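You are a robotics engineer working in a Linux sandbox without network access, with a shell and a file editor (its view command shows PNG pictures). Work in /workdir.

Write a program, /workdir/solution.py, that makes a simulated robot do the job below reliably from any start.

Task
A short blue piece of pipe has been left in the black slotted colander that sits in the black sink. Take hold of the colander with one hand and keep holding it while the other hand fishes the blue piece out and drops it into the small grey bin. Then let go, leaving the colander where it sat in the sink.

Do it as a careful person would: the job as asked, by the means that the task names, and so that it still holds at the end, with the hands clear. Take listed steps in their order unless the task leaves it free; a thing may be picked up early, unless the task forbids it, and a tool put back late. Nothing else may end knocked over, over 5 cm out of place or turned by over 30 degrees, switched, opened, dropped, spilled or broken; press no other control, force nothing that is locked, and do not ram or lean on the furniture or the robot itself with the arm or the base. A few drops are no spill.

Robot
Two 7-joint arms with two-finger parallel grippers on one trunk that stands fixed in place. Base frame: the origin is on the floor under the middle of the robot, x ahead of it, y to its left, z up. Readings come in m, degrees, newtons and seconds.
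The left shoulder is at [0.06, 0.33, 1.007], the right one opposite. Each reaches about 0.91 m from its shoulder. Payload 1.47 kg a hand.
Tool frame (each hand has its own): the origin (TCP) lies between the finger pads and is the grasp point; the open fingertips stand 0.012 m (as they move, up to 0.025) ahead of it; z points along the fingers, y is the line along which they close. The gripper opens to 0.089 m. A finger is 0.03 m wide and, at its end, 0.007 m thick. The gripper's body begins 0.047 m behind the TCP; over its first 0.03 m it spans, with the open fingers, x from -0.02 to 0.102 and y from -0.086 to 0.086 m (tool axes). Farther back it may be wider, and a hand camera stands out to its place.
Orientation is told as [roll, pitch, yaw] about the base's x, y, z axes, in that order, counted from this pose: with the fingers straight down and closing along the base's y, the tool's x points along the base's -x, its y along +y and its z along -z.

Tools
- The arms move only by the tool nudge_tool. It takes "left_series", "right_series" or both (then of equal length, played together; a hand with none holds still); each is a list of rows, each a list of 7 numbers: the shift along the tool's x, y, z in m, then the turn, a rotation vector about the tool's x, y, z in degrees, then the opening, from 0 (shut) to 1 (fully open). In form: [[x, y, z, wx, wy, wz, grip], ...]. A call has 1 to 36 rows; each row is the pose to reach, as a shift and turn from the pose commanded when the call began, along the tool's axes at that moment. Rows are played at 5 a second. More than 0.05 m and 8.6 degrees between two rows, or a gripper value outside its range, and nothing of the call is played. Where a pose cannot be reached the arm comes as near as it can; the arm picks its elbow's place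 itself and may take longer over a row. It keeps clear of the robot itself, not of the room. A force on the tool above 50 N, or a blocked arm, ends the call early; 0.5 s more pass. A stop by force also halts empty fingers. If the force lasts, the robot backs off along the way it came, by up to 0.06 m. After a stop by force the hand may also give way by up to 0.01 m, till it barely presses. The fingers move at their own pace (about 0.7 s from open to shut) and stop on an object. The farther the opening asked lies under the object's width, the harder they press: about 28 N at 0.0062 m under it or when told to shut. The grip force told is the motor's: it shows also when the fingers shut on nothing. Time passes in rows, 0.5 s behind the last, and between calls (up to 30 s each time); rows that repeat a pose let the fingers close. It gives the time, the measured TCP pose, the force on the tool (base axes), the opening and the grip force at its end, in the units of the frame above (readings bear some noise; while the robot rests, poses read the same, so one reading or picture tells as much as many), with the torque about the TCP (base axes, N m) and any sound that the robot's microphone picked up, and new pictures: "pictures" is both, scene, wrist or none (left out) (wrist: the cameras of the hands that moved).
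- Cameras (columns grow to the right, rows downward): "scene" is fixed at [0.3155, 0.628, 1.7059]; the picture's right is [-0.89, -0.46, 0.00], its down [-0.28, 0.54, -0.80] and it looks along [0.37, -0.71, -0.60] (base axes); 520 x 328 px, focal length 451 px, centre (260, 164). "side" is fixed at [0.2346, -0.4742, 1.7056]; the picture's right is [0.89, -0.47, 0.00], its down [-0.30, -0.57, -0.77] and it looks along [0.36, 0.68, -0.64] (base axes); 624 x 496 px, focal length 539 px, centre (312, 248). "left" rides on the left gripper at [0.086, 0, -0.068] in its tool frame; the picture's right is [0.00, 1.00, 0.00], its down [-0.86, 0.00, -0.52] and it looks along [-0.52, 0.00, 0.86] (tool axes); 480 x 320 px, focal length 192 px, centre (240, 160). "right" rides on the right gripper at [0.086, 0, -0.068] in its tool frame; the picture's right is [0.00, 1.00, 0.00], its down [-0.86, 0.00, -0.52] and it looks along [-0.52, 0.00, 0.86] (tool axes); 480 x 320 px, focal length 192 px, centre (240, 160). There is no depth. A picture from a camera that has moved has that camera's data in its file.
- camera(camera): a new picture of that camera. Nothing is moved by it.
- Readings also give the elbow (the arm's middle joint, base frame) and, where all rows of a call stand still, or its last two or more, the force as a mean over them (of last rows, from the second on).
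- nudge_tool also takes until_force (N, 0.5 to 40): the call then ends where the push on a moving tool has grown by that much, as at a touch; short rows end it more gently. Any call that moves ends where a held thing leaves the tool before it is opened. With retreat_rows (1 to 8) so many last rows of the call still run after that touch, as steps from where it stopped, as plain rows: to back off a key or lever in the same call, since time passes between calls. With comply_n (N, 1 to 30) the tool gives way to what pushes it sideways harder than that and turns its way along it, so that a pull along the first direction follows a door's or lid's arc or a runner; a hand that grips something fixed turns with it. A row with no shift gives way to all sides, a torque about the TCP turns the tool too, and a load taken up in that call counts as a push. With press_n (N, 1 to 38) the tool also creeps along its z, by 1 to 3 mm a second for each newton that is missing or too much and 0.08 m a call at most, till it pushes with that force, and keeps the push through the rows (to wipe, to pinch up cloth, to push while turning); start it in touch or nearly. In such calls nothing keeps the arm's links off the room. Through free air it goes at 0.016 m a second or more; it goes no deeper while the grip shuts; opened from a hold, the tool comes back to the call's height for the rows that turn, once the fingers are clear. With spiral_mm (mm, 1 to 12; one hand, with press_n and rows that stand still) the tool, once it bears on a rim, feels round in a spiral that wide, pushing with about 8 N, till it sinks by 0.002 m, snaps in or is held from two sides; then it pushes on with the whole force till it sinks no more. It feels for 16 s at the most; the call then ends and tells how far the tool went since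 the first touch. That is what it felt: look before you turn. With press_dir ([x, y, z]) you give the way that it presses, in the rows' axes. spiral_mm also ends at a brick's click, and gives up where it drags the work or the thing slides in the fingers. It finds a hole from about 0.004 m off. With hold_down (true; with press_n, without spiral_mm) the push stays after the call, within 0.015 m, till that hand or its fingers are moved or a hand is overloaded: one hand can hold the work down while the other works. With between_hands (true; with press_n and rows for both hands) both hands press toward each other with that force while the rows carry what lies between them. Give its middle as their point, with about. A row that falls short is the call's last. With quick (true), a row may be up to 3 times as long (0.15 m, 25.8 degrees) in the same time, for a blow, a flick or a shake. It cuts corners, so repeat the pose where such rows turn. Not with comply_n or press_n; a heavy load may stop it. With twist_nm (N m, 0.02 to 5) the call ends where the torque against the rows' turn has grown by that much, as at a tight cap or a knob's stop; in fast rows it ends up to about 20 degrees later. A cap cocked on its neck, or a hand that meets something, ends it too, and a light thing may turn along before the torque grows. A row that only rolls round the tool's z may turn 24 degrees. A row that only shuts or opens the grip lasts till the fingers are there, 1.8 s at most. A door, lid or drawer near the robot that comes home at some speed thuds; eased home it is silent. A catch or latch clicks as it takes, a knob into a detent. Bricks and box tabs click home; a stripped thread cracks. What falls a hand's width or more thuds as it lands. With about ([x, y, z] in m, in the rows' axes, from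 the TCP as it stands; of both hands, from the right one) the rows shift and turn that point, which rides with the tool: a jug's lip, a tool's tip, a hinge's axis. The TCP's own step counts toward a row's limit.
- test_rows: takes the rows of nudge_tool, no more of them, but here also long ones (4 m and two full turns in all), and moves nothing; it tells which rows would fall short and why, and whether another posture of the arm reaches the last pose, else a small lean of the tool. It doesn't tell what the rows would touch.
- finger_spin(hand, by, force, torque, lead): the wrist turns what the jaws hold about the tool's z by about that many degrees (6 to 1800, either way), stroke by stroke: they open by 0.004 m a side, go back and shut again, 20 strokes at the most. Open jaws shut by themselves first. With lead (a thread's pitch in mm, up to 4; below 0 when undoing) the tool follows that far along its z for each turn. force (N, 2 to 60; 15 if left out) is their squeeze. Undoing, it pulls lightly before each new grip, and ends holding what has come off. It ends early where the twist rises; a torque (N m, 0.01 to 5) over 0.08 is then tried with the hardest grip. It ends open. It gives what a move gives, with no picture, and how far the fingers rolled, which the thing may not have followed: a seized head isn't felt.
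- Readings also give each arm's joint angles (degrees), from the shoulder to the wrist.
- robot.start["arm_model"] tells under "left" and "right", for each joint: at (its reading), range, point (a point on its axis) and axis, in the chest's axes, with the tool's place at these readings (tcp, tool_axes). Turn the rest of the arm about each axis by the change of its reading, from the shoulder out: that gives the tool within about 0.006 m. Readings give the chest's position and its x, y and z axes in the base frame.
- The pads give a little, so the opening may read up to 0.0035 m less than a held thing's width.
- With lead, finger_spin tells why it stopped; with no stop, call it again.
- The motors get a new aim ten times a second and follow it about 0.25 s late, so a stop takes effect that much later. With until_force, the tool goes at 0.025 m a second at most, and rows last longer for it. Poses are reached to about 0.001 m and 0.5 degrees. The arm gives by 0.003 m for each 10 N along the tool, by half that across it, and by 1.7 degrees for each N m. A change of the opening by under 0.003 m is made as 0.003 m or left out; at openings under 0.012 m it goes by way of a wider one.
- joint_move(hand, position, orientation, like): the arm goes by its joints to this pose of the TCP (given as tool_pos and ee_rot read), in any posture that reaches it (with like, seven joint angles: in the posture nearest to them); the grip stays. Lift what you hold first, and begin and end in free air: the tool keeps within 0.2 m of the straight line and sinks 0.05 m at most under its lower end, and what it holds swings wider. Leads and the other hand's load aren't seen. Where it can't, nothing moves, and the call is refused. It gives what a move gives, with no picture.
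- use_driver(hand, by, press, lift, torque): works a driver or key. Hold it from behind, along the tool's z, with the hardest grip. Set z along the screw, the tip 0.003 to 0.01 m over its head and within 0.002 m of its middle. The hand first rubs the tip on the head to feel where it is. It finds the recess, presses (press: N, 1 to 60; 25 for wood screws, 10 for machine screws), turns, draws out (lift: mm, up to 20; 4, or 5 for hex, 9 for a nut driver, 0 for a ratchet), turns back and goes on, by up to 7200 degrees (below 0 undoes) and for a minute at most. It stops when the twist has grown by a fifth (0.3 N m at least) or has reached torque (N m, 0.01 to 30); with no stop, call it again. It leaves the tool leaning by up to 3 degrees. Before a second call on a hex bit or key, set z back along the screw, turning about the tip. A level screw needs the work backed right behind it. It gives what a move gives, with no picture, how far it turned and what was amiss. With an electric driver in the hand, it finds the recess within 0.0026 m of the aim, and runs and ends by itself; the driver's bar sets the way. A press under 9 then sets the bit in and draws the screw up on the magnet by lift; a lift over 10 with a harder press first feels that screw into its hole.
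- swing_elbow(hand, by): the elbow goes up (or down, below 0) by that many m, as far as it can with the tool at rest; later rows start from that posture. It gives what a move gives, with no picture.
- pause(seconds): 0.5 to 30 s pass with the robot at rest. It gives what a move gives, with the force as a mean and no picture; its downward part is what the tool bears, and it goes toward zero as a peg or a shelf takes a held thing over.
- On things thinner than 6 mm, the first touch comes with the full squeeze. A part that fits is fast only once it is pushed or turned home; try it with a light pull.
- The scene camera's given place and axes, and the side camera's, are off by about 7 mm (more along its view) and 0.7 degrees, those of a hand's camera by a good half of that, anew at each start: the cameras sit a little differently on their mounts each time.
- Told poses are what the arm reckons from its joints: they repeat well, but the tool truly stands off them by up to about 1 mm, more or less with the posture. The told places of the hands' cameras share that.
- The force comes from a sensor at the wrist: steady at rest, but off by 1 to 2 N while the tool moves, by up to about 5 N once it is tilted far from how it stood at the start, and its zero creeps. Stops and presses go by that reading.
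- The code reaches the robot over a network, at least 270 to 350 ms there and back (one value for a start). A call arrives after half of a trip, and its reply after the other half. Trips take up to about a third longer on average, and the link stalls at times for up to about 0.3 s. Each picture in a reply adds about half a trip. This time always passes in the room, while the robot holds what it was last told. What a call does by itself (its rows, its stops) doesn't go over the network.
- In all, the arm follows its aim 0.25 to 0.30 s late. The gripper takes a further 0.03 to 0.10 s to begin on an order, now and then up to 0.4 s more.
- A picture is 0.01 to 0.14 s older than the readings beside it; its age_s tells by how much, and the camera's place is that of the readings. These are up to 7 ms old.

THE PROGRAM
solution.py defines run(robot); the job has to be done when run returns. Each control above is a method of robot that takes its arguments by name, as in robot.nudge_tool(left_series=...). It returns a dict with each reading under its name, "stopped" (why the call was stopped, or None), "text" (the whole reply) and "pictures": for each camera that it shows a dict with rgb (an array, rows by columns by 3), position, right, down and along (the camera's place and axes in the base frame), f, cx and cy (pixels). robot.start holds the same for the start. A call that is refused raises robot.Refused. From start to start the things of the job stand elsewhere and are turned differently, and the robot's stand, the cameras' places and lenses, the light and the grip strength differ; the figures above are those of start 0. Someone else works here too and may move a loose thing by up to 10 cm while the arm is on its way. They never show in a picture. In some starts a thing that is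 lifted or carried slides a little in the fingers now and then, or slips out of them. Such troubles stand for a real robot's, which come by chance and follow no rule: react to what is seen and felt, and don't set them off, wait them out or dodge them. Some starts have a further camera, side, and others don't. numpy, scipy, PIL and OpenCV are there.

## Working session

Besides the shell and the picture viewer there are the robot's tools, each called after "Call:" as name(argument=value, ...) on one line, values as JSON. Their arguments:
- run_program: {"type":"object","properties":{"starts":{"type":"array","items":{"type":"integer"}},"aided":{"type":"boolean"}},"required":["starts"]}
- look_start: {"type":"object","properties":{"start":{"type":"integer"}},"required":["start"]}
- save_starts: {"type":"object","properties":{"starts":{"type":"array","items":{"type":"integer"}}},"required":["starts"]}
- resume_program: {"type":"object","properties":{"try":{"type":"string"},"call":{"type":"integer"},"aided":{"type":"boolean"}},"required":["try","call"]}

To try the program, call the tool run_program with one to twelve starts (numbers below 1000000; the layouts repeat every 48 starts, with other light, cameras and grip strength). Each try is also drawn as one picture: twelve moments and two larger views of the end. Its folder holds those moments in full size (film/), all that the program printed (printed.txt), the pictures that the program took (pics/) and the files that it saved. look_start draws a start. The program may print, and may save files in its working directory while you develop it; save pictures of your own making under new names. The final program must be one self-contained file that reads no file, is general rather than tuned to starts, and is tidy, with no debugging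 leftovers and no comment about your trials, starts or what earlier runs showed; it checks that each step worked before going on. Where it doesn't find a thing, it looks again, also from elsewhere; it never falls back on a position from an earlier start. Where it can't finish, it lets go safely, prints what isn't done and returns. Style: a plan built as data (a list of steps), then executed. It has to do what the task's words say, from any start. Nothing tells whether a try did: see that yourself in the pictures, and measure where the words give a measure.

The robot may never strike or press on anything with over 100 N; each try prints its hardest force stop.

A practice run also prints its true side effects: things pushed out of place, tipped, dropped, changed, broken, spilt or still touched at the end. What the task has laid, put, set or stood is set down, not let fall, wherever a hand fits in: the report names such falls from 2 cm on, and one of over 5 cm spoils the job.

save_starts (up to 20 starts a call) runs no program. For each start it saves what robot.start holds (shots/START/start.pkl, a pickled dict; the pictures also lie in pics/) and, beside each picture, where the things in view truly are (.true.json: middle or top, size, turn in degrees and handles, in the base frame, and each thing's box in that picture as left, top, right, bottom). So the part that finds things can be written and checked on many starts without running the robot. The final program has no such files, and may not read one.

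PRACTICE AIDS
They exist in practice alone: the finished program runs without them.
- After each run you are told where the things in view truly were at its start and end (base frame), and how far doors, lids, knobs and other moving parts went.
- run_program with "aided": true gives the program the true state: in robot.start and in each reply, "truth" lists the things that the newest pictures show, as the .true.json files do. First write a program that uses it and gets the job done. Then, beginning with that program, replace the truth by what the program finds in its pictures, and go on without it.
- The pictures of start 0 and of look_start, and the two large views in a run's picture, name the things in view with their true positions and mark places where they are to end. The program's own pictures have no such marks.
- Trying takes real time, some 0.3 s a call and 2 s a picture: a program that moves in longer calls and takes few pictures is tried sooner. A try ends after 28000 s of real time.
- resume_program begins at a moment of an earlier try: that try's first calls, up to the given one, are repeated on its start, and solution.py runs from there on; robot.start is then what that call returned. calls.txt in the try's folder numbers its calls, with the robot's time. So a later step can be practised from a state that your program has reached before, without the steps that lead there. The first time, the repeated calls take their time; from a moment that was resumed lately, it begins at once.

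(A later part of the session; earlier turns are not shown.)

```bash
cd /workdir && ls && cat build.sh && wc -l src/*.py && cat src/p1.py
```

```text
T.npy
blk.py
build.sh
cal.py
carve.py
common.py
emu.py
emu2.py
hs.py
kin0.py
mkexp.py
mont.py
mounts.pkl
moves.pkl
o1.txt
o2.txt
ov.py
pics
post.py
post2.py
runs
shots
solution.py
src
st.py
st2.py
start0
summ.py
t1.py
t2.py
t3.py
t4.py
tp.py
tq.py
tv.py
tv2.py
view
#!/bin/bash
cd /workdir
python - "$@" <<'PY'
import sys
s="\n\n\n".join(open(f'src/p{i}.py').read().strip('\n') for i in(1,2,3,4))+"\n"
if 'dev' in sys.argv: s+=open('src/dev.py').read()
open('solution.py','w').write(s)
PY
python -c "import solution"
   42 src/dev.py
  286 src/p1.py
  252 src/p2.py
  280 src/p3.py
  337 src/p4.py
 1197 total
"""Hold the colander with one hand while the other moves the blue pipe into the grey bin.

The file has five parts: geometry, a model of the arms, vision, the choice of grasps and
paths, and the job itself, which is a list of steps (PLAN) that run() works through.
Lengths are in metres and poses are 4 x 4 matrices in the robot's base frame.
"""
import itertools
from dataclasses import dataclass

import cv2
import numpy as np
from scipy.optimize import minimize
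from scipy.spatial.transform import Rotation

# ------------------------------------------------------------------------------ geometry

X, Y, Z = np.eye(3)
FINGERS_DOWN = np.diag([-1.0, 1.0, -1.0])


def turn(axis, degrees):
    """Rotation matrices about one axis, one for each angle."""
    vectors = np.multiply.outer(np.radians(degrees), axis)
    return from_rotvec(vectors)


def from_rotvec(vectors):
    flat = Rotation.from_rotvec(np.reshape(vectors, (-1, 3))).as_matrix()
    return flat.reshape(np.shape(vectors) + (3,))


def to_rotvec(rotations):
    flat = Rotation.from_matrix(np.reshape(rotations, (-1, 3, 3))).as_rotvec()
    return flat.reshape(np.shape(rotations)[:-1])


def pose(position, rotation):
    position = np.asarray(position, float)
    out = np.zeros(np.broadcast_shapes(position.shape[:-1], rotation.shape[:-2]) + (4, 4))
    out[..., :3, :3], out[..., :3, 3], out[..., 3, 3] = rotation, position, 1.0
    return out


def flat_pose(x, y, yaw):
    return pose([x, y, 0.0], turn(Z, yaw))


def yaw_of(frame):
    return np.degrees(np.arctan2(frame[1, 0], frame[0, 0]))


def shifted(frames, shift):
    return pose(frames[..., :3, 3] + shift, frames[..., :3, :3])


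def place(frames, points):
    """Points given in the frames' own axes, told in the base frame."""
    return np.asarray(points) @ frames[..., :3, :3].swapaxes(-1, -2) + frames[..., None, :3, 3]


def local(frame, points):
    """Points of the base frame, told in one frame's own axes."""
    return (points - frame[:3, 3]) @ frame[:3, :3]


def between(first, last, shares):
    """Poses on the straight way from first to last; the shares make a new axis."""
    shares = np.asarray(shares)[:, None]
    shift = (last[..., :3, 3] - first[..., :3, 3])[..., None, :]
    spin = to_rotvec(last[..., :3, :3] @ first[..., :3, :3].swapaxes(-1, -2))[..., None, :]
    return pose(first[..., None, :3, 3] + shares * shift,
                from_rotvec(shares * spin) @ first[..., None, :3, :3])


def gap(first, last):
    """Distance (m) and angle (degrees) between two poses."""
    spin = to_rotvec(first[:3, :3].T @ last[:3, :3])
    return np.linalg.norm(last[:3, 3] - first[:3, 3]), np.degrees(np.linalg.norm(spin))


def grid(*values):
    """Every combination of the values, as one array for each argument."""
    return np.array(list(itertools.product(*values)), float).T


@dataclass(frozen=True)
class Outline:
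    """A level rectangle with round corners, centred on its thing's frame."""
    half_x: float
    half_y: float
    corner: float
    z: float

    def outside(self, points):
        """Signed level distance from the outline."""
        dx = np.abs(points[..., 0]) - (self.half_x - self.corner)
        dy = np.abs(points[..., 1]) - (self.half_y - self.corner)
        beyond = np.hypot(np.maximum(dx, 0), np.maximum(dy, 0))
        return beyond + np.minimum(np.maximum(dx, dy), 0) - self.corner

    def samples(self, step):
        """Points along the straight sides, and the sides' directions there."""
        points, tangents = [], []
        for along, across, length, offset in ((X, Y, self.half_x, self.half_y),
                                              (Y, X, self.half_y, self.half_x)):
            span = length - self.corner
            for side, s in itertools.product((-1, 1), np.linspace(-span, span, int(2 * span / step))):
                points.append(s * along + side * offset * across + self.z * Z)
                tangents.append(along)
        return np.array(points), np.array(tangents)

    def grown(self, by):
        return Outline(self.half_x + by, self.half_y + by, max(self.corner + by, 0.0), self.z)


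def prism(level, z, bottom, top):
    """Signed distance from an upright prism, given the level distance from its section."""
    upright = np.maximum(z - top, bottom - z)
    beyond = np.hypot(np.maximum(level, 0), np.maximum(upright, 0))
    return beyond + np.minimum(np.maximum(level, upright), 0)


# Measures of the workplace and the things in it. Where they stand is found in the pictures.
# The sink's frame has x along its length and y toward its front, where the robot stands.
BENCH_TOP = 0.900
BENCH = Outline(0.400, 0.335, 0.0, BENCH_TOP)
SINK_FLANGE = Outline(0.262, 0.190, 0.012, 1.140)
SINK_BODY = Outline(0.225, 0.175, 0.030, 1.140)
SINK_MOUTH = Outline(0.215, 0.165, 0.030, 1.140)
SINK_FLOOR = 1.061
SIDE_WALL, SIDE_WALL_SKEW, CABINET = -0.418, 0.1, 0.85
COLANDER_RIM = Outline(0.1283, 0.0983, 0.020, 1.183)
COLANDER_FLOOR = 1.065
BIN_RIM = Outline(0.054, 0.064, 0.008, 0.950)
BIN_FOOT = Outline(0.054, 0.064, 0.008, BENCH_TOP)
BIN_FLOOR = 0.904
WALL = 0.004
PIPE_LENGTH, PIPE_RADIUS = 0.046, 0.0105

# ---------------------------------------------------------------------------------- arms

TRUNK_RADIUS, STAND_TOP = 0.05, 0.76
FULL_OPENING = 0.089
FULL_REACH = 0.649
WRIST_BEHIND_TCP, WRIST_OFFSET = 0.247, 0.076
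CAMERA_AT = np.array([0.086, 0.0, -0.068])
CAMERA_LEAN = 31.0

# Balls that cover the right arm when all its joints read 0: link, x, y, z from the shoulder,
# radius. The left arm is its mirror image.
LINK_BALLS = np.array([
    (0, 0, 0, -0.2, 0.05), (0, 0, 0, -0.1, 0.055), (0, 0, 0, 0, 0.058),
    (1, 0, 0.08, 0, 0.05), (1, 0, 0.08, 0.1, 0.05), (1, 0, 0, 0.1, 0.048),
    (1, 0, 0, 0.16, 0.046), (1, 0, 0, 0.21, 0.046),
    (2, 0.03, 0, 0.26, 0.048), (2, 0.053, 0.03, 0.293, 0.048), (2, 0.053, -0.02, 0.293, 0.048),
    (3, 0.053, -0.07, 0.293, 0.045), (3, 0.015, -0.07, 0.335, 0.043),
    (3, -0.025, -0.06, 0.38, 0.046), (3, -0.025, 0, 0.39, 0.045), (3, -0.025, 0, 0.44, 0.044),
    (4, -0.025, -0.005, 0.49, 0.043), (4, -0.025, -0.035, 0.54, 0.04),
    (4, -0.025, -0.058, 0.585, 0.038), (4, -0.025, -0.06, 0.636, 0.04),
    (5, -0.025, 0.025, 0.636, 0.043), (5, -0.025, -0.01, 0.636, 0.043),
    (5, -0.065, 0, 0.64, 0.043)])
BELOW_WRIST = LINK_BALLS[:, 0] < 5

# Balls of the hand in the tool frame: x, y, z, radius.
PALM_BALLS = np.array([
    (0, 0, -0.07, 0.023), (0, -0.032, -0.07, 0.023), (0, 0.032, -0.07, 0.023),
    (0, -0.022, -0.1, 0.031), (0, 0.022, -0.1, 0.031), (0, -0.008, -0.13, 0.037),
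    (0, 0.008, -0.13, 0.037), (0, 0, -0.165, 0.039), (0, -0.047, -0.165, 0.012),
    (0, 0.047, -0.165, 0.012), (0, 0, -0.2, 0.04), (0, 0, -0.247, 0.044),
    (-0.042, 0, -0.102, 0.018), (-0.053, -0.01, -0.088, 0.006), (-0.053, 0.01, -0.088, 0.006),
    (-0.053, -0.01, -0.116, 0.006), (-0.053, 0.01, -0.116, 0.006)])
CAMERA_BALLS = np.array([(0.06, 0, -0.1, 0.008), (0.089, 0, -0.078, 0.019)])


def link_angle(width):
    """How far the fingers' links stand out from the tool's z at this opening."""
    return np.arcsin((width / 2 - 0.009) / 0.055)


def tip_ahead(width):
    """How far the fingertips stand ahead of the TCP at this opening."""
    return 0.055 * np.cos(link_angle(width)) - 0.030


def finger_balls(width, side):
    pad, tip, knuckle = width / 2, tip_ahead(width), link_angle(width) + np.radians(30)
    balls = [(edge * (0.015 - r), pad + r, tip - back, r) for edge in (-1, 1)
             for r, back in ((0.0035, 0.0035), (0.0045, 0.018), (0.007, 0.036))]
    balls += [(0, pad + 0.018, tip - 0.054, 0.014),
              (0, 0.035 + 0.046 * np.sin(knuckle), 0.046 * np.cos(knuckle) - 0.091, 0.009)]
    return np.array(balls) * (1, side, 1, 1)


def hand_balls(width):
    return np.vstack([finger_balls(width, -1), finger_balls(width, 1), PALM_BALLS, CAMERA_BALLS])


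def spacing(centres, radii, other_centres, other_radii):
    """The narrowest gap between two sets of balls (the first may come in a batch)."""
    a, b = centres.astype(np.float32), other_centres.astype(np.float32)
    squares = (a * a).sum(-1)[..., None] - 2 * a @ b.swapaxes(-1, -2) + (b * b).sum(-1)[..., None, :]
    gaps = np.sqrt(np.maximum(squares, 0)) - np.add.outer(radii, other_radii).astype(np.float32)
    return gaps.min((-1, -2))


class Arm:
    """Kinematics and latest readings of one arm."""

    def __init__(self, side, start):
        model = start["arm_model"][side]
        chest = pose(start["chest position"], np.array(start["chest axes"]).T)
        self.side = side
        self.points = place(chest, model["point"])
        self.axes = np.array(model["axis"]) @ chest[:3, :3].T
        self.axes /= np.linalg.norm(self.axes, axis=1, keepdims=True)
        self.shoulder = self.points[0]
        self.at, self.range = np.radians(model["at"]), np.radians(model["range"])
        self.tool_at = chest @ pose(model["tcp"], np.array(model["tool_axes"]).T)
        self.twists = np.zeros((7, 4, 4))
        self.twists[:, :3, :3] = np.cross(np.eye(3), self.axes[:, None])
        self.twists[:, :3, 3] = np.cross(self.points, self.axes)
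        self.links = LINK_BALLS[:, 0].astype(int)
        upright = self.shoulder + LINK_BALLS[:, 1:4] * (1, -1 if side == "left" else 1, 1)
        back = np.linalg.inv(self.frames(np.zeros(7)))[self.links]
        self.link_centres = place(back, upright[:, None])
        self.opening = FULL_OPENING
        self.read(start)

    def read(self, reply):
        rotation = Rotation.from_euler("xyz", reply[f"{self.side}_ee_rot"], degrees=True)
        self.tool = pose(reply[f"{self.side}_tool_pos"], rotation.as_matrix() @ FINGERS_DOWN)
        self.joints = np.radians(reply[f"{self.side}_joint angles"])
        self.width = reply[f"{self.side}_gripper_width"]
        self.squeeze = reply[f"{self.side}_grasp_force"]

    def frames(self, joints):
        """How each link has moved from where the model was told."""
        angles = (joints - self.at)[..., None, None]
        moves = (np.eye(4) + np.sin(angles) * self.twists
                 + (1 - np.cos(angles)) * (self.twists @ self.twists))
        for i in range(1, 7):
            moves[..., i, :, :] = moves[..., i - 1, :, :] @ moves[..., i, :, :]
        return moves

    def balls(self, joints, hand):
        """Centres and radii of the balls of the whole arm, links first."""
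        frames = self.frames(joints)
        links = place(frames[..., self.links, :, :], self.link_centres)[..., 0, :]
        rest = place(frames[..., -1, :, :] @ self.tool_at, hand[:, :3])
        return np.concatenate([links, rest], -2), np.r_[LINK_BALLS[:, 4], hand[:, 3]]

    def spare_reach(self, tools):
        """How much nearer the wrist is to the shoulder than the stretched arm would put it."""
        axis = tools[..., :3, 2]
        wrist = tools[..., :3, 3] - WRIST_BEHIND_TCP * axis - self.shoulder
        along = (wrist * axis).sum(-1)
        across = np.linalg.norm(wrist - along[..., None] * axis, axis=-1)
        return FULL_REACH - np.hypot(along, across - WRIST_OFFSET)

    def follow(self, paths):
        """The joints with which the arm would follow each path, moving them least, and
        by how much it would miss each pose."""
        joints, found, misses = np.tile(self.joints, (len(paths), 1)), [], []
        for aim in paths.swapaxes(0, 1):
            for _ in range(3):
                frames = self.frames(joints)
                tool = frames[:, -1] @ self.tool_at
                rest = aim[:, :3, :3] @ tool[:, :3, :3].swapaxes(1, 2)
                spin = (rest - rest.swapaxes(1, 2))[:, (2, 0, 1), (1, 2, 0)] / 2
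                error = np.hstack([aim[:, :3, 3] - tool[:, :3, 3], 0.2 * spin])
                axes = (frames[..., :3, :3] @ self.axes[..., None])[..., 0]
                levers = tool[:, None, :3, 3] - place(frames, self.points[:, None])[..., 0, :]
                rates = np.concatenate([np.cross(axes, levers), 0.2 * axes], -1)
                normal = rates.swapaxes(1, 2) @ rates + 2e-5 * np.eye(6)
                step = (rates @ np.linalg.solve(normal, error[..., None]))[..., 0]
                joints = joints + np.clip(step, -0.4, 0.4)
            found.append(joints)
            misses.append(np.linalg.norm(error, axis=1))
        return np.stack(found, 1), np.stack(misses, 1)

    def spare_angle(self, joints):
        """Degrees left to the nearest joint stop, or to the stretched elbow."""
        stops = np.minimum(joints - self.range[:, 0], self.range[:, 1] - joints).min(-1)
        return np.minimum(np.degrees(stops), np.degrees(joints[..., 3]) - 30)
```

```bash
cd /workdir && cat src/p2.py
```

```text
# -------------------------------------------------------------------------------- vision

BALL_SPOKES = grid(*[(-1, 1)] * 3).T * 0.75
FIXED_CAMERA_WEIGHT, LEAST_SIGHT = 0.6, 0.15

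# Edges of an open finger that the hand's own camera sees, in the tool frame.
FINGER_EDGES = np.array([
    [(-0.0147, 0.0444, 0.008), (-0.0147, 0.0444, -0.024)],
    [(0.0146, 0.0444, 0.007), (0.0146, 0.0444, -0.024)],
    [(-0.012, 0.0444, 0.010), (0.012, 0.0444, 0.010)],
    [(-0.012, 0.0444, -0.0266), (0.012, 0.0444, -0.0266)],
    [(0.016, 0.0512, 0.009), (0.016, 0.0514, -0.007)],
    [(0.016, 0.0521, -0.008), (0.016, 0.0521, -0.028)],
    [(0.016, 0.0464, 0.007), (0.016, 0.0464, -0.027)],
    [(0.016, 0.046, 0.0094), (0.016, 0.051, 0.0094)]])
FINGER_SCREW, SCREW_RADIUS = np.array([0.013, 0.0555, -0.0339]), 0.0045


class View:
    """One picture with its camera, and maps of its edges and colours."""

    def __init__(self, picture, weight=1.0):
        self.position = np.array(picture["position"], float)
        self.axes = np.array([picture["right"], picture["down"], picture["along"]], float)
        self.focal, self.middle = picture["f"], np.array([picture["cx"], picture["cy"]]) - 0.5
        self.weight = weight
        colours = cv2.GaussianBlur(np.log(picture["rgb"].astype(np.float32) + 12), (0, 0), 0.8)
        self.blue = colours[..., 2] - colours[..., :2].mean(2)
        self.seen = np.ones(self.blue.shape, np.float32)
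        light, warmth = colours.mean(2), colours[..., 0] - colours[..., 2]
        light -= np.percentile(light, 85)
        wood = (warmth / max(np.percentile(warmth, 85), 0.45) - 0.35) / 0.3
        self.tones = np.dstack([wood, (-0.9 - light) / 0.4, (light + 0.6) / 0.4]).clip(0, 1).astype(np.float32)
        slope = cv2.Sobel(colours, -1, 1, 0) + 1j * cv2.Sobel(colours, -1, 0, 1)
        squared = (slope ** 2).sum(2)
        tensor = np.dstack([squared.real, squared.imag, (np.abs(slope) ** 2).sum(2)])
        tensor = cv2.GaussianBlur(tensor.astype(np.float32), (0, 0), 0.8)
        grain = 6 * np.median(tensor[..., 2])
        self.edges = tensor[..., :2] / (tensor[..., 2:] + grain)

    def project(self, points):
        """Pixels of the points; those behind the camera fall outside the picture."""
        seen = (points - self.position) @ self.axes.T
        pixels = self.middle + self.focal * seen[..., :2] / np.maximum(seen[..., 2:], 0.01)
        return np.where(seen[..., 2:] > 0.01, pixels, -1e4)

    def ray(self, pixel):
        way = np.r_[(np.asarray(pixel) - self.middle) / self.focal, 1.0] @ self.axes
        return way / np.linalg.norm(way)

    def silhouette(self, points):
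        """A mask of the convex body that the points span."""
        mask = np.zeros(self.seen.shape, np.uint8)
        pixels = self.project(points)
        pixels = pixels[np.abs(pixels).max(1) < 5e3]
        if len(pixels) > 2:
            hull = cv2.convexHull(np.round(pixels * 16).astype(np.int32))
            cv2.fillConvexPoly(mask, hull, 1, cv2.LINE_8, 4)
        return mask > 0

    def hide(self, centres, radii):
        """Leaves out the part of the picture that these balls, taken as one body, cover."""
        points = centres[:, None] + radii[:, None, None] * BALL_SPOKES
        self.seen[self.silhouette(points.reshape(-1, 3))] = 0

    def sample(self, image, points):
        """Values of a map at points that come as rows and columns; 0 out of the picture."""
        pixels = self.project(points).astype(np.float32)
        return cv2.remap(image, pixels[..., 0], pixels[..., 1], cv2.INTER_LINEAR)

    def sight(self, points, sink=None):
        """How much this view counts for each point: 0 where an arm or the sink hides it."""
        away = self.position - points
        share = self.sample(self.seen, points) * self.weight * (0.4 / np.linalg.norm(away, axis=-1))
        if sink is not None:
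            for outline, z in ((SINK_FLANGE, SINK_FLANGE.z), (SINK_BODY, SINK_FLOOR)):
                crossing = points + away * np.clip((z - points[..., 2:]) / away[..., 2:], 0, 1)
                share[(outline.outside(local(sink, crossing)) < 0) & (self.position[2] > z)] = 0
        return share

    def edge_fit(self, points, tangents):
        """Up to 1 where an edge runs along the tangent, down to -1 where one runs across."""
        step = (self.project(points + 0.001 * tangents) - self.project(points)) @ (1, 1j)
        edges = self.sample(self.edges, points) @ (1, 1j)
        return -(edges * np.conj(step) ** 2).real / (np.abs(step) ** 2 + 1e-9)


def mount_error(picture, tool):
    """How far a hand's camera sits off its told place (tool axes), seen from the open fingers."""
    shares = np.linspace(0, 1, 12)[:, None, None]
    spans = FINGER_EDGES[:, 1] - FINGER_EDGES[:, 0]
    spokes = turn(X, np.arange(0, 360, 10)) @ Y
    points = np.vstack([*(FINGER_EDGES[:, 0] + shares * spans), FINGER_SCREW + SCREW_RADIUS * spokes])
    tangents = np.vstack([np.tile(spans / np.linalg.norm(spans, axis=1)[:, None], (12, 1)),
                          np.cross(X, spokes)])
    points, tangents = (np.vstack([a, a * (1, -1, 1)]) for a in (points, tangents))
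    view, best = View(picture), np.zeros(3)
    for span, count in ((0.012, 21), (0.0012, 7)):
        errors = best + grid(*[np.linspace(-span, span, count)] * 3).T
        fit = view.edge_fit(place(tool, points - errors[:, None]), tangents @ tool[:3, :3].T)
        best = errors[fit.mean(1).argmax()]
    return best


@dataclass(frozen=True)
class Look:
    """How an open, rectangular thing appears. Each cue is an outline, the first of them its top,
    with what an edge, wood, darkness and brightness count for along it. The thing is sought on
    a grid of the given cell size."""
    cues: tuple
    cell: float


SINK_LOOK = Look(((SINK_FLANGE, 1.0, 0, 0, 0), (SINK_MOUTH, 1.0, 0, 0, 0),
                  (SINK_FLANGE.grown(-0.015), 0, -0.8, 0, 0), (SINK_FLANGE.grown(-0.06), 0, -0.7, 0, 0),
                  (SINK_FLANGE.grown(0.02), 0, 0.7, 0, 0)), 0.01)
COLANDER_LOOK = Look(((COLANDER_RIM.grown(0.0017), 1.0, 0, 0, 0), (COLANDER_RIM.grown(-0.0017), 1.0, 0, 0, 0),
                      (COLANDER_RIM.grown(-0.012), 0, -1.0, 0, -0.5)), 0.004)
BIN_LOOK = Look(((BIN_RIM.grown(0.001), 1.0, 0, 0, 0), (BIN_RIM.grown(-0.0015), 1.0, 0, 0, 0),
                 (BIN_RIM.grown(-0.006), 0, -1.2, -0.15, 0), (BIN_RIM.grown(-0.032), 0, -0.6, -0.6, 0),
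                 (BIN_RIM.grown(0.007), 0, 0.4, 0, 0), (BIN_FOOT.grown(-0.006), 0, -1.2, 0, 0),
                 (BIN_FOOT.grown(0.007), 0, 0.4, 0, 0)), 0.004)


def top_view(views, points, sink):
    """Edges (two maps), wood, darkness and brightness that the views show on a level grid."""
    maps, cover = 0, LEAST_SIGHT
    for view in views:
        sight = view.sight(points, sink)
        edges = view.sample(view.edges, points) @ (1, 1j)
        normal = np.exp(0.5j * np.angle(edges))
        pixels = view.project(points) @ (1, 1j)
        level = sum(unit * (np.gradient(pixels, axis=axis) * np.conj(normal)).real
                    for unit, axis in ((1, 1), (1j, 0)))
        edges = -np.abs(edges) * np.exp(2j * np.angle(level))
        maps = maps + sight[..., None] * np.dstack([edges.real, edges.imag, view.sample(view.tones, points)])
        cover = cover + sight[..., None]
    return (maps / cover).astype(np.float32)


def search(views, look, frame, half_x, half_y, yaws, sink):
    """For each yaw, the scores and poses of the likeliest places in a rectangle round a frame."""
    top, cell = look.cues[0][0], look.cell
    pad = int((np.hypot(top.half_x, top.half_y) + 0.03) / cell)

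    def level_grid(columns, rows):
        x, y = np.meshgrid(np.arange(-columns, columns + 1), np.arange(-rows, rows + 1))
        return np.dstack([x * cell, y * cell, np.full(x.shape, top.z)])

    area = level_grid(int(half_x / cell) + pad, int(half_y / cell) + pad)
    maps, patch = top_view(views, place(frame, area), sink), level_grid(pad, pad)
    for yaw in yaws:
        own, template = patch @ turn(Z, yaw), 0
        lengthwise = np.abs(own[..., 1]) - top.half_y > np.abs(own[..., 0]) - top.half_x
        course = np.where(lengthwise, 1, -1) * np.exp(2j * np.radians(yaw))
        for outline, edge, *tones in (cue for cue in look.cues if cue[0].z == top.z):
            line = np.exp(-(outline.outside(own) / cell) ** 2)[..., None]
            worth = np.dstack([edge * course.real, edge * course.imag, np.ones(own.shape) * tones])
            template = template + worth * line / line.sum()
        template = template.astype(np.float32)
        scores = sum(cv2.matchTemplate(maps[..., i], template[..., i], cv2.TM_CCORR) for i in range(5))
        for _ in range(2):
            row, column = np.unravel_index(scores.argmax(), scores.shape)
            yield scores[row, column], frame @ flat_pose(*area[row + pad, column + pad, :2], yaw)
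            cv2.circle(scores, (int(column), int(row)), 4, -9.0, -1)


def refine(views, look, frame, sink):
    """The nearby pose that fits the views best, and its score."""
    samples = [outline.samples(look.cell) for outline, *_ in look.cues]
    points, tangents = (np.vstack(a)[None] for a in zip(*samples))
    worth = np.vstack([np.tile(cue[1:], (len(own), 1)) / len(own) for cue, (own, _) in zip(look.cues, samples)])
    sights = np.array([view.sight(place(frame, points), sink) for view in views])
    sights /= sights.sum(0) + LEAST_SIGHT

    def moved(step):
        return frame @ flat_pose(*step[:2] * look.cell / 2, step[2])

    def misfit(step):
        trial = moved(step)
        spots, ways = place(trial, points), tangents @ trial[:3, :3].T
        return -sum((np.dstack([view.edge_fit(spots, ways), view.sample(view.tones, spots)])
                     * worth * sight[..., None]).sum() for view, sight in zip(views, sights))

    start = min(grid(*[(-1.5, 0, 1.5)] * 3).T, key=misfit)
    result = minimize(misfit, start, method="Nelder-Mead",
                      options={"initial_simplex": start + 0.7 * np.eye(4, 3), "xatol": 0.1, "fatol": 0.005})
    return moved(result.x), -result.fun


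def locate(views, look, frame, half_x, half_y, yaws, last_seen=None, sink=None):
    """The pose of a thing near a frame, and how well the views bear it out."""
    guesses = [] if last_seen is None else [last_seen]
    for _, guess in sorted(search(views, look, frame, half_x, half_y, yaws, sink), key=lambda found: -found[0]):
        apart = (gap(guess, other) for other in guesses)
        if len(guesses) < 5 and all(shift > 2 * look.cell or 8 < angle < 172 for shift, angle in apart):
            guesses.append(guess)
    fits = [refine(views, look, guess, sink) for guess in guesses]
    best = max(fits, key=lambda fit: fit[1])
    LAST[:] = [0, [max([f[1] for f in fits if gap(f[0], best[0])[0] > 0.008 or 5 < gap(f[0], best[0])[1] < 175], default=0)]]
    return best


LAST = []


PIPE_HULL = np.vstack([end * PIPE_LENGTH / 2 * X + PIPE_RADIUS * turn(X, np.arange(0, 360, 20)) @ Y
                       for end in (-1, 1)])


def blue_patches(view):
    """The middle pixel of each patch that is bluer than its surroundings, and a soft mask of it."""
    mask = cv2.morphologyEx((view.blue > 0.33).astype(np.uint8), cv2.MORPH_CLOSE, np.ones((5, 5), np.uint8))
    count, labels, stats, middles = cv2.connectedComponentsWithStats(mask)
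    for i in sorted(range(1, count), key=lambda i: -stats[i, cv2.CC_STAT_AREA])[:8]:
        patch = (labels == i).astype(np.uint8)
        around = cv2.dilate(patch, np.ones((25, 25), np.uint8)) > cv2.dilate(patch, np.ones((9, 9), np.uint8))
        if stats[i, cv2.CC_STAT_AREA] >= 10 and around.any():
            ground, peak = np.median(view.blue[around]), np.percentile(view.blue[patch > 0], 80)
            if peak - ground > 0.25:
                yield middles[i], np.clip((view.blue - ground) / (peak - ground) * 4 - 1.2, 0, 1)


def fit_pipe(view, mask, spot, floor):
    """The pose of the pipe (x along it), lying or standing on a floor near a spot, that covers
    a mask best, and how well the two overlap."""
    zoom = 3
    reach = int(view.focal * PIPE_LENGTH / np.linalg.norm(spot - view.position)) + 6
    middle, size = view.project(spot), (2 * reach * zoom,) * 2
    to_crop = np.c_[zoom * np.eye(2), zoom * (reach - middle)]
    seen = cv2.warpAffine(view.seen, to_crop, size)
    mask = cv2.warpAffine(mask, to_crop, size) * seen

    def posed(step, upright):
        height = PIPE_LENGTH / 2 if upright else PIPE_RADIUS
        return pose([*(spot[:2] + 0.002 * step[:2]), floor + height],
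                    turn(Y, -90) if upright else turn(Z, 10 * step[2]))

    def misfit(step, upright):
        pixels = (view.project(place(posed(step, upright), PIPE_HULL)) - middle + reach) * zoom
        body = np.zeros(size, np.uint8)
        cv2.fillConvexPoly(body, cv2.convexHull(np.round(pixels * 16).astype(np.int32)), 1, cv2.LINE_8, 4)
        shared = (mask * body).sum()
        return -shared / (mask.sum() + (seen * body).sum() - shared + 1)

    fits = []
    for upright, turns in ((False, np.arange(0, 18, 1.5)), (True, (0,))):
        start = min(grid((-2, 0, 2), (-2, 0, 2), turns).T, key=lambda step: misfit(step, upright))
        result = minimize(misfit, start, args=(upright,), method="Nelder-Mead",
                          options={"initial_simplex": start + np.eye(4, 3), "xatol": 0.05, "fatol": 0.002})
        fits.append((posed(result.x, upright), -result.fun - 0.04 * upright))
    return max(fits, key=lambda fit: fit[1])
```

```bash
cd /workdir && cat src/p3.py
```

```text
# ---------------------------------------------------------------------- grasps and paths

HOLD_OPENING, HOLD_DEPTH, HOLD_RISE = 0.028, 0.012, 0.045
DEEP_RISE, SHALLOW_RISE, PICK_GAP = 0.150, 0.085, 0.0025
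LEAST_MARGIN = 0.2


class Room:
    """Where the sink, the colander and the bin were last seen."""

    def __init__(self):
        self.sink = self.colander = self.bin = None

    def distance(self, points, floors=True):
        """How far the points are from the nearest thing. The back of the sink and of the
        bench, where other things stand, counts as solid."""
        z, own = points[..., 2], local(self.sink, points)
        mouth, body = SINK_MOUTH.outside(own), SINK_BODY.outside(own)
        colander = COLANDER_RIM.outside(local(self.colander, points))
        parts = [
            prism(np.maximum(SINK_FLANGE.outside(own), -mouth), z, SINK_FLANGE.z - 0.012, SINK_FLANGE.z),
            prism(np.maximum(body, -mouth), z, BENCH_TOP, SINK_BODY.z),
            prism(np.abs(colander) - WALL / 2, z, SINK_FLOOR, COLANDER_RIM.z),
            prism(np.abs(BIN_RIM.outside(local(self.bin, points))) - WALL / 2, z, BENCH_TOP, BIN_RIM.z),
            prism(np.maximum(own[..., 1] + 0.085, np.maximum(mouth, -colander)), z, SINK_FLOOR, 1.165),
            prism(own[..., 1] - 0.06, z, BENCH_TOP, 1.03),
            np.minimum(own[..., 0] - SIDE_WALL - SIDE_WALL_SKEW * own[..., 1], CABINET - own[..., 0]),
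            np.minimum(np.hypot(points[..., 0], points[..., 1]) - TRUNK_RADIUS, z - STAND_TOP)]
        if floors:
            parts += [prism(body, z, BENCH_TOP, COLANDER_FLOOR),
                      prism(BENCH.outside(own), z, 0.0, BENCH_TOP)]
        return np.minimum.reduce(parts)

    def landing(self, origin, way):
        """On what a pipe seen along this ray would lie: its name, its height and the spot."""
        def within(outline, frame, point):
            return outline.outside(local(frame, point)) < 0

        surfaces = (
            ("flange", SINK_FLANGE.z,
             lambda p: within(SINK_FLANGE, self.sink, p) and not within(SINK_MOUTH, self.sink, p)),
            ("colander", COLANDER_FLOOR, lambda p: within(COLANDER_RIM, self.colander, p)),
            ("sink", SINK_FLOOR, lambda p: within(SINK_MOUTH, self.sink, p)),
            ("bin", BIN_FLOOR, lambda p: within(BIN_RIM, self.bin, p)),
            ("bench", BENCH_TOP, lambda p: within(BENCH, self.sink, p) and local(self.sink, p)[1] > 0.06))
        for name, floor, holds in surfaces:
            length = (floor + PIPE_RADIUS - origin[2]) / min(way[2], -1e-6)
            if length > 0 and holds(origin + length * way):
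                return name, floor, origin + length * way
        return None


@dataclass
class Options:
    """Ways to do one thing with a hand: the free pose where each straight approach begins,
    its goal, the jaws' opening on the way, and a cost."""
    entry: np.ndarray
    goal: np.ndarray
    opening: np.ndarray
    cost: np.ndarray

    def __getitem__(self, index):
        return Options(self.entry[index], self.goal[index], self.opening[index], self.cost[index])

    @staticmethod
    def join(parts):
        return Options(*(np.concatenate([getattr(part, name) for part in parts])
                         for name in ("entry", "goal", "opening", "cost")))


def worry(margins):
    """The cost of a margin, told as a share of the margin that is wanted."""
    return np.exp(-4 * np.maximum(margins, -1)) + np.maximum(-margins, 0) * 100


def lowest(rotations, balls):
    """How far under the TCP the balls reach at these orientations (below 0)."""
    return (rotations[:, 2] @ balls[:, :3].T - balls[:, 3]).min(1)


def backed_off(goals, rise, slant):
    """Poses higher up: straight above the goals (slant 0) or back along the fingers (1)."""
    back = goals[:, :3, 2] / goals[:, 2:3, 2]
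    return shifted(goals, rise * (Z + np.asarray(slant)[..., None] * (back - Z)))


def ways_to_hold(colander):
    """Pinches of the colander's walls, with the hand leaning along the wall."""
    parts = []
    for side in (0, 90, 180, 270):
        half, depth = np.roll((COLANDER_RIM.half_x, COLANDER_RIM.half_y), side // 90)
        along, lean, flip = grid(np.linspace(-1, 1, 9) * (half - 0.04), range(-65, 66, 5), (0, 180))
        rotations = turn(Y, lean) @ turn(Z, flip) @ FINGERS_DOWN
        tips = np.outer(along, X) + (0, depth, COLANDER_RIM.z - HOLD_DEPTH)
        goals = colander @ flat_pose(0, 0, side) @ pose(tips - tip_ahead(WALL) * rotations[..., 2], rotations)
        parts.append(Options(shifted(goals, HOLD_RISE * Z), goals, np.full(len(goals), HOLD_OPENING),
                             np.zeros(len(goals))))
    return Options.join(parts)


def ways_to_pick(pipe):
    """Grips on the pipe, whose frame has x along it: across it, or by its ends."""
    upright = abs(pipe[2, 0]) > 0.7
    floor = pipe[2, 3] - (PIPE_LENGTH / 2 if upright else PIPE_RADIUS)
    rise = DEEP_RISE if abs(floor - COLANDER_FLOOR) < 0.02 else SHALLOW_RISE
    if upright:
        grips = [(2 * PIPE_RADIUS, 0.042, range(0, 360, 15), (-10, 0, 10))]
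    else:
        skews = np.add.outer((0, 180), (-20, -10, 0, 10, 20)).ravel()
        grips = [(2 * PIPE_RADIUS, 0.042, skews, (-14, -7, 0, 7, 14)),
                 (PIPE_LENGTH, 0.064, (90, 270), (-5, 0, 5))]
    parts = []
    for width, opening, yaws, rolls in grips:
        yaw, lean, roll, offset, slant = grid(yaws, range(-48, 49, 6), rolls, (-0.007, 0, 0.007), (0.3, 1))
        rotations = turn(Z, yaw_of(pipe) + yaw) @ turn(Y, lean) @ turn(X, roll) @ FINGERS_DOWN
        under = lowest(rotations, np.vstack([hand_balls(width), hand_balls(opening)]))
        middle = pipe[:3, 3] - offset[:, None] * rotations[..., 0]
        ahead = np.maximum((middle[:, 2] + under - floor - PICK_GAP) / rotations[:, 2, 2],
                           tip_ahead(width) - 0.014)
        goals = pose(middle - ahead[:, None] * rotations[..., 2], rotations)
        skew = 0 if upright else np.abs((yaw + 45) % 90 - 45)
        cost = (worry((tip_ahead(width) - ahead + 0.001) / 0.007) + (skew / 70) ** 2
                + (roll / 70) ** 2 + (offset / 0.05) ** 2)
        parts.append(Options(backed_off(goals, rise, slant), goals, np.full(len(goals), opening), cost))
    return Options.join(parts)


def pipe_balls(pipe):
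    centres = place(pipe, np.outer((-1, 0, 1), X) * (PIPE_LENGTH / 2 - 0.007))
    return np.c_[centres, np.full(3, PIPE_RADIUS + 0.002)]


def leaning(toward, lean, twist):
    """Orientations with the fingers down, the wrist tipped toward a compass direction."""
    return turn(Z, toward) @ turn(Y, lean) @ turn(Z, twist) @ FINGERS_DOWN


def ways_to_drop(bin_, held, opening):
    """Poses that have the pipe (held: its pose in the tool frame) low in the bin."""
    toward, lean, twist, height, slant = grid(range(0, 360, 15), (10, 20, 30, 40, 50), range(0, 360, 30),
                                              (0.005, 0.014, 0.024), (0.3, 1))
    rotations = leaning(toward, lean, twist)
    under = lowest(rotations, np.vstack([hand_balls(opening), pipe_balls(held)]))
    positions = bin_[:3, 3] - rotations @ held[:3, 3]
    positions[:, 2] = BIN_FLOOR + height - under
    fall = positions[:, 2] + lowest(rotations, pipe_balls(held)) - BIN_FLOOR
    goals = pose(positions, rotations)
    return Options(backed_off(goals, SHALLOW_RISE - height[:, None], slant), goals,
                   np.full(len(goals), opening), (fall / 0.035) ** 2 + (lean / 200) ** 2)


def ways_to_see(room, target, distance, opening):
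    """Poses from which the hand's camera looks down on a point, with nothing in between."""
    toward, slope, twist, off_centre = grid(range(0, 360, 30), (4, 14, 26), range(0, 360, 20), (0, 14, 28))
    sight = leaning(toward, slope, twist)
    rotations = sight @ turn(Y, CAMERA_LEAN - off_centre)
    eyes = target - distance * sight[..., 2]
    goals = pose(eyes - rotations @ CAMERA_AT, rotations)
    line = target + np.linspace(0.15, 1, 18)[:, None] * (eyes - target)[:, None]
    cost = (worry(room.distance(line, floors=False).min(1) / 0.02) + worry(room.distance(goals[:, :3, 3]) / 0.1)
            + (slope / 60) ** 2 + (off_centre / 100) ** 2)
    return Options(goals, goals, np.full(len(goals), opening), cost)


def curves(first, last, long_way, bends, shares):
    """Smooth paths between two poses. The tool's z swings the short way and the tool twists
    about it, the short or the long way; three sine waves (bends) are laid over that."""
    axis = np.cross(first[:3, 2], last[..., :3, 2])
    angle = np.arccos(np.clip(last[..., :3, 2] @ first[:3, 2], -1, 1))
    swing = axis / np.sinc(angle / np.pi)[..., None]
    rest = (from_rotvec(swing) @ first[:3, :3]).swapaxes(-1, -2) @ last[..., :3, :3]
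    twist = np.degrees(np.arctan2(rest[..., 1, 0], rest[..., 0, 0]))
    twist = twist - np.copysign(360, twist) * long_way
    waves = np.sin(np.pi * np.outer(shares, (1, 2, 3))) @ bends
    positions = first[:3, 3] + shares[:, None] * (last[..., None, :3, 3] - first[:3, 3]) + waves[..., :3]
    rotations = (from_rotvec(waves[..., 3:]) @ from_rotvec(shares[:, None] * swing[..., None, :])
                 @ first[:3, :3] @ turn(Z, twist[..., None] * shares))
    return pose(positions, rotations)


class Planner:
    """Chooses among options and finds paths for one arm, clear of the room and of the other arm."""

    def __init__(self, room, arm, other=None, load=None):
        self.room, self.arm = room, arm
        self.other = other and other.balls(other.joints, hand_balls(other.width))
        self.load = np.zeros((0, 4)) if load is None else pipe_balls(load)
        self.random = np.random.default_rng(0)

    def hand(self, opening):
        return np.vstack([self.load, hand_balls(opening)])

    def hand_margin(self, poses, opening, floors=False):
        """The hand's margin to the room; the fingers may come nearer than the palm."""
        hand = self.hand(opening)
        gaps = self.room.distance(place(poses, hand[:, :3]), floors) - hand[:, 3]
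        return (gaps / np.interp(hand[:, 2], (-0.2, -0.07, 0.0), (0.04, 0.022, 0.014))).min(-1)

    def arm_margins(self, joints, misses, opening):
        """Margins of the links to the room, of the arm to itself and to the other arm, of the
        joints, and of reach."""
        centres, radii = self.arm.balls(joints, self.hand(opening))
        links, lower = len(LINK_BALLS), np.flatnonzero(BELOW_WRIST)
        margins = [
            (self.room.distance(centres[..., 2:links, :]) - radii[2:links]).min(-1) / 0.07,
            spacing(centres[..., -2:, :], radii[-2:], centres[..., lower, :], radii[lower]) / 0.04,
            self.arm.spare_angle(joints) / 20, 2 - misses / 0.004]
        if self.other:
            margins.append(spacing(centres, radii, *self.other) / 0.06)
        return np.stack(margins, -1)

    def rank(self, options, keep=240):
        """The options that can be done, best first, with the arm's joints at entry and goal
        and whether the tool twists the long way to get there."""
        reach = np.minimum(self.arm.spare_reach(options.entry), self.arm.spare_reach(options.goal))
        options = options[(reach > 0.002) & (options.cost < worry(0.0))]
        gaps = np.zeros(len(options.cost))
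        for opening in np.unique(options.opening):
            chosen = options.opening == opening
            gaps[chosen] = self.hand_margin(options.goal[chosen], opening)
            chosen &= gaps > 0
            ways = between(options.entry[chosen], options.goal[chosen], np.linspace(0, 1, 9))
            gaps[chosen] = self.hand_margin(ways, opening).min(1)
        options.cost = options.cost + worry(gaps)
        options = options[gaps > LEAST_MARGIN]
        sweep = np.argsort(options.cost + self.rough_cost(options))[:keep]
        options, long_way = options[np.tile(sweep, 2)], np.repeat((0, 1), len(sweep))
        if not len(sweep):
            return options, np.zeros((0, 2, 7)), long_way
        paths = np.hstack([curves(self.arm.tool, options.entry, long_way, np.zeros((3, 6)), np.linspace(0, 1, 15)[1:]),
                           between(options.entry, options.goal, (0.5, 1.0))])
        joints, misses = (a[:, (-3, -1)] for a in self.arm.follow(paths))
        margins = self.arm_margins(joints, misses, options.opening.max()).min(1)
        options.cost = options.cost + worry(margins).sum(1) + 0.01 * np.abs(joints[:, 0] - self.arm.joints).sum(1)
        order = [i for i in np.argsort(options.cost) if margins[i].min() > LEAST_MARGIN]
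        return options[order], joints[order], long_way[order]

    def rough_cost(self, options):
        """A quick guess at the arm's part of the cost: little reach to spare, the camera
        turned toward the shoulder, or the wrist near the other arm."""
        goals = options.goal
        outward = goals[:, :3, 3] - self.arm.shoulder
        facing = (goals[:, :3, 0] * outward).sum(1) / np.linalg.norm(outward, axis=1)
        cost = worry(self.arm.spare_reach(goals) / 0.015) + 0.3 * np.maximum(-facing, 0) ** 2
        if self.other:
            palm = PALM_BALLS[[0, 7, 11]]
            cost += worry(spacing(place(goals, palm[:, :3]), palm[:, 3], *self.other) / 0.08)
        return cost

    def route(self, option, long_way):
        """A path to the option's entry from which its goal is in reach, or None. Paths are
        drawn at random, again and again round the best ones so far."""
        shares = np.linspace(0, 1, 31)
        approach = np.tile(between(option.entry, option.goal, (0.5, 1.0)), (80, 1, 1, 1))
        near_ends = np.clip(1.2 - 4 * np.minimum(shares, 1 - shares), 0, 1)
        leaving = np.clip(1.2 - 4 * np.r_[shares, 1, 1], 0, 1)[:, None]
        size = np.clip(gap(self.arm.tool, option.entry)[0], 0.1, 0.4)
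        mean, spread = np.zeros((3, 6)), np.outer((1.0, 0.5, 0.25), (0.3 * size,) * 3 + (0.3,) * 3)
        best_cost, best_margin, best_bends = np.inf, 0.0, None
        for attempt in range(12):
            bends = mean + spread * self.random.standard_normal((len(approach), 3, 6))
            bends[0] = mean
            paths = curves(self.arm.tool, option.entry, long_way, bends, shares)
            joints, misses = self.arm.follow(np.hstack([paths, approach]))
            hand = self.hand_margin(paths, option.opening, floors=True) / (2.5 - 1.5 * near_ends)
            margins = np.dstack([self.arm_margins(joints, misses, option.opening), hand[:, [*range(31), -1, -1]]])
            margins += leaving * np.maximum(0.5 - margins[:, :1], 0)
            costs = (worry(margins).mean(1).sum(1) + worry(margins.min(1)).sum(1)
                     + 0.2 * np.linalg.norm(np.diff(paths[..., :3, 3], axis=1), axis=2).sum(1)
                     + 0.02 * np.abs(np.diff(joints, axis=1)).sum((1, 2)))
            order = np.argsort(costs)
            if costs[order[0]] < best_cost:
                best_cost, best_margin, best_bends = costs[order[0]], margins[order[0]].min(), bends[order[0]]
                self.last = (best_cost, 0, best_margin, margins[order[0]].min(0), 0, margins[order[0]].argmin(0))
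            if attempt >= 4 and best_margin > 0.7:
                break
            mean, spread = bends[order[:10]].mean(0), 0.6 * bends[order[:10]].std(0) + 0.3 * spread
        if best_margin < LEAST_MARGIN:
            return None
        return curves(self.arm.tool, option.entry, long_way, best_bends, np.linspace(0, 1, 401))
```

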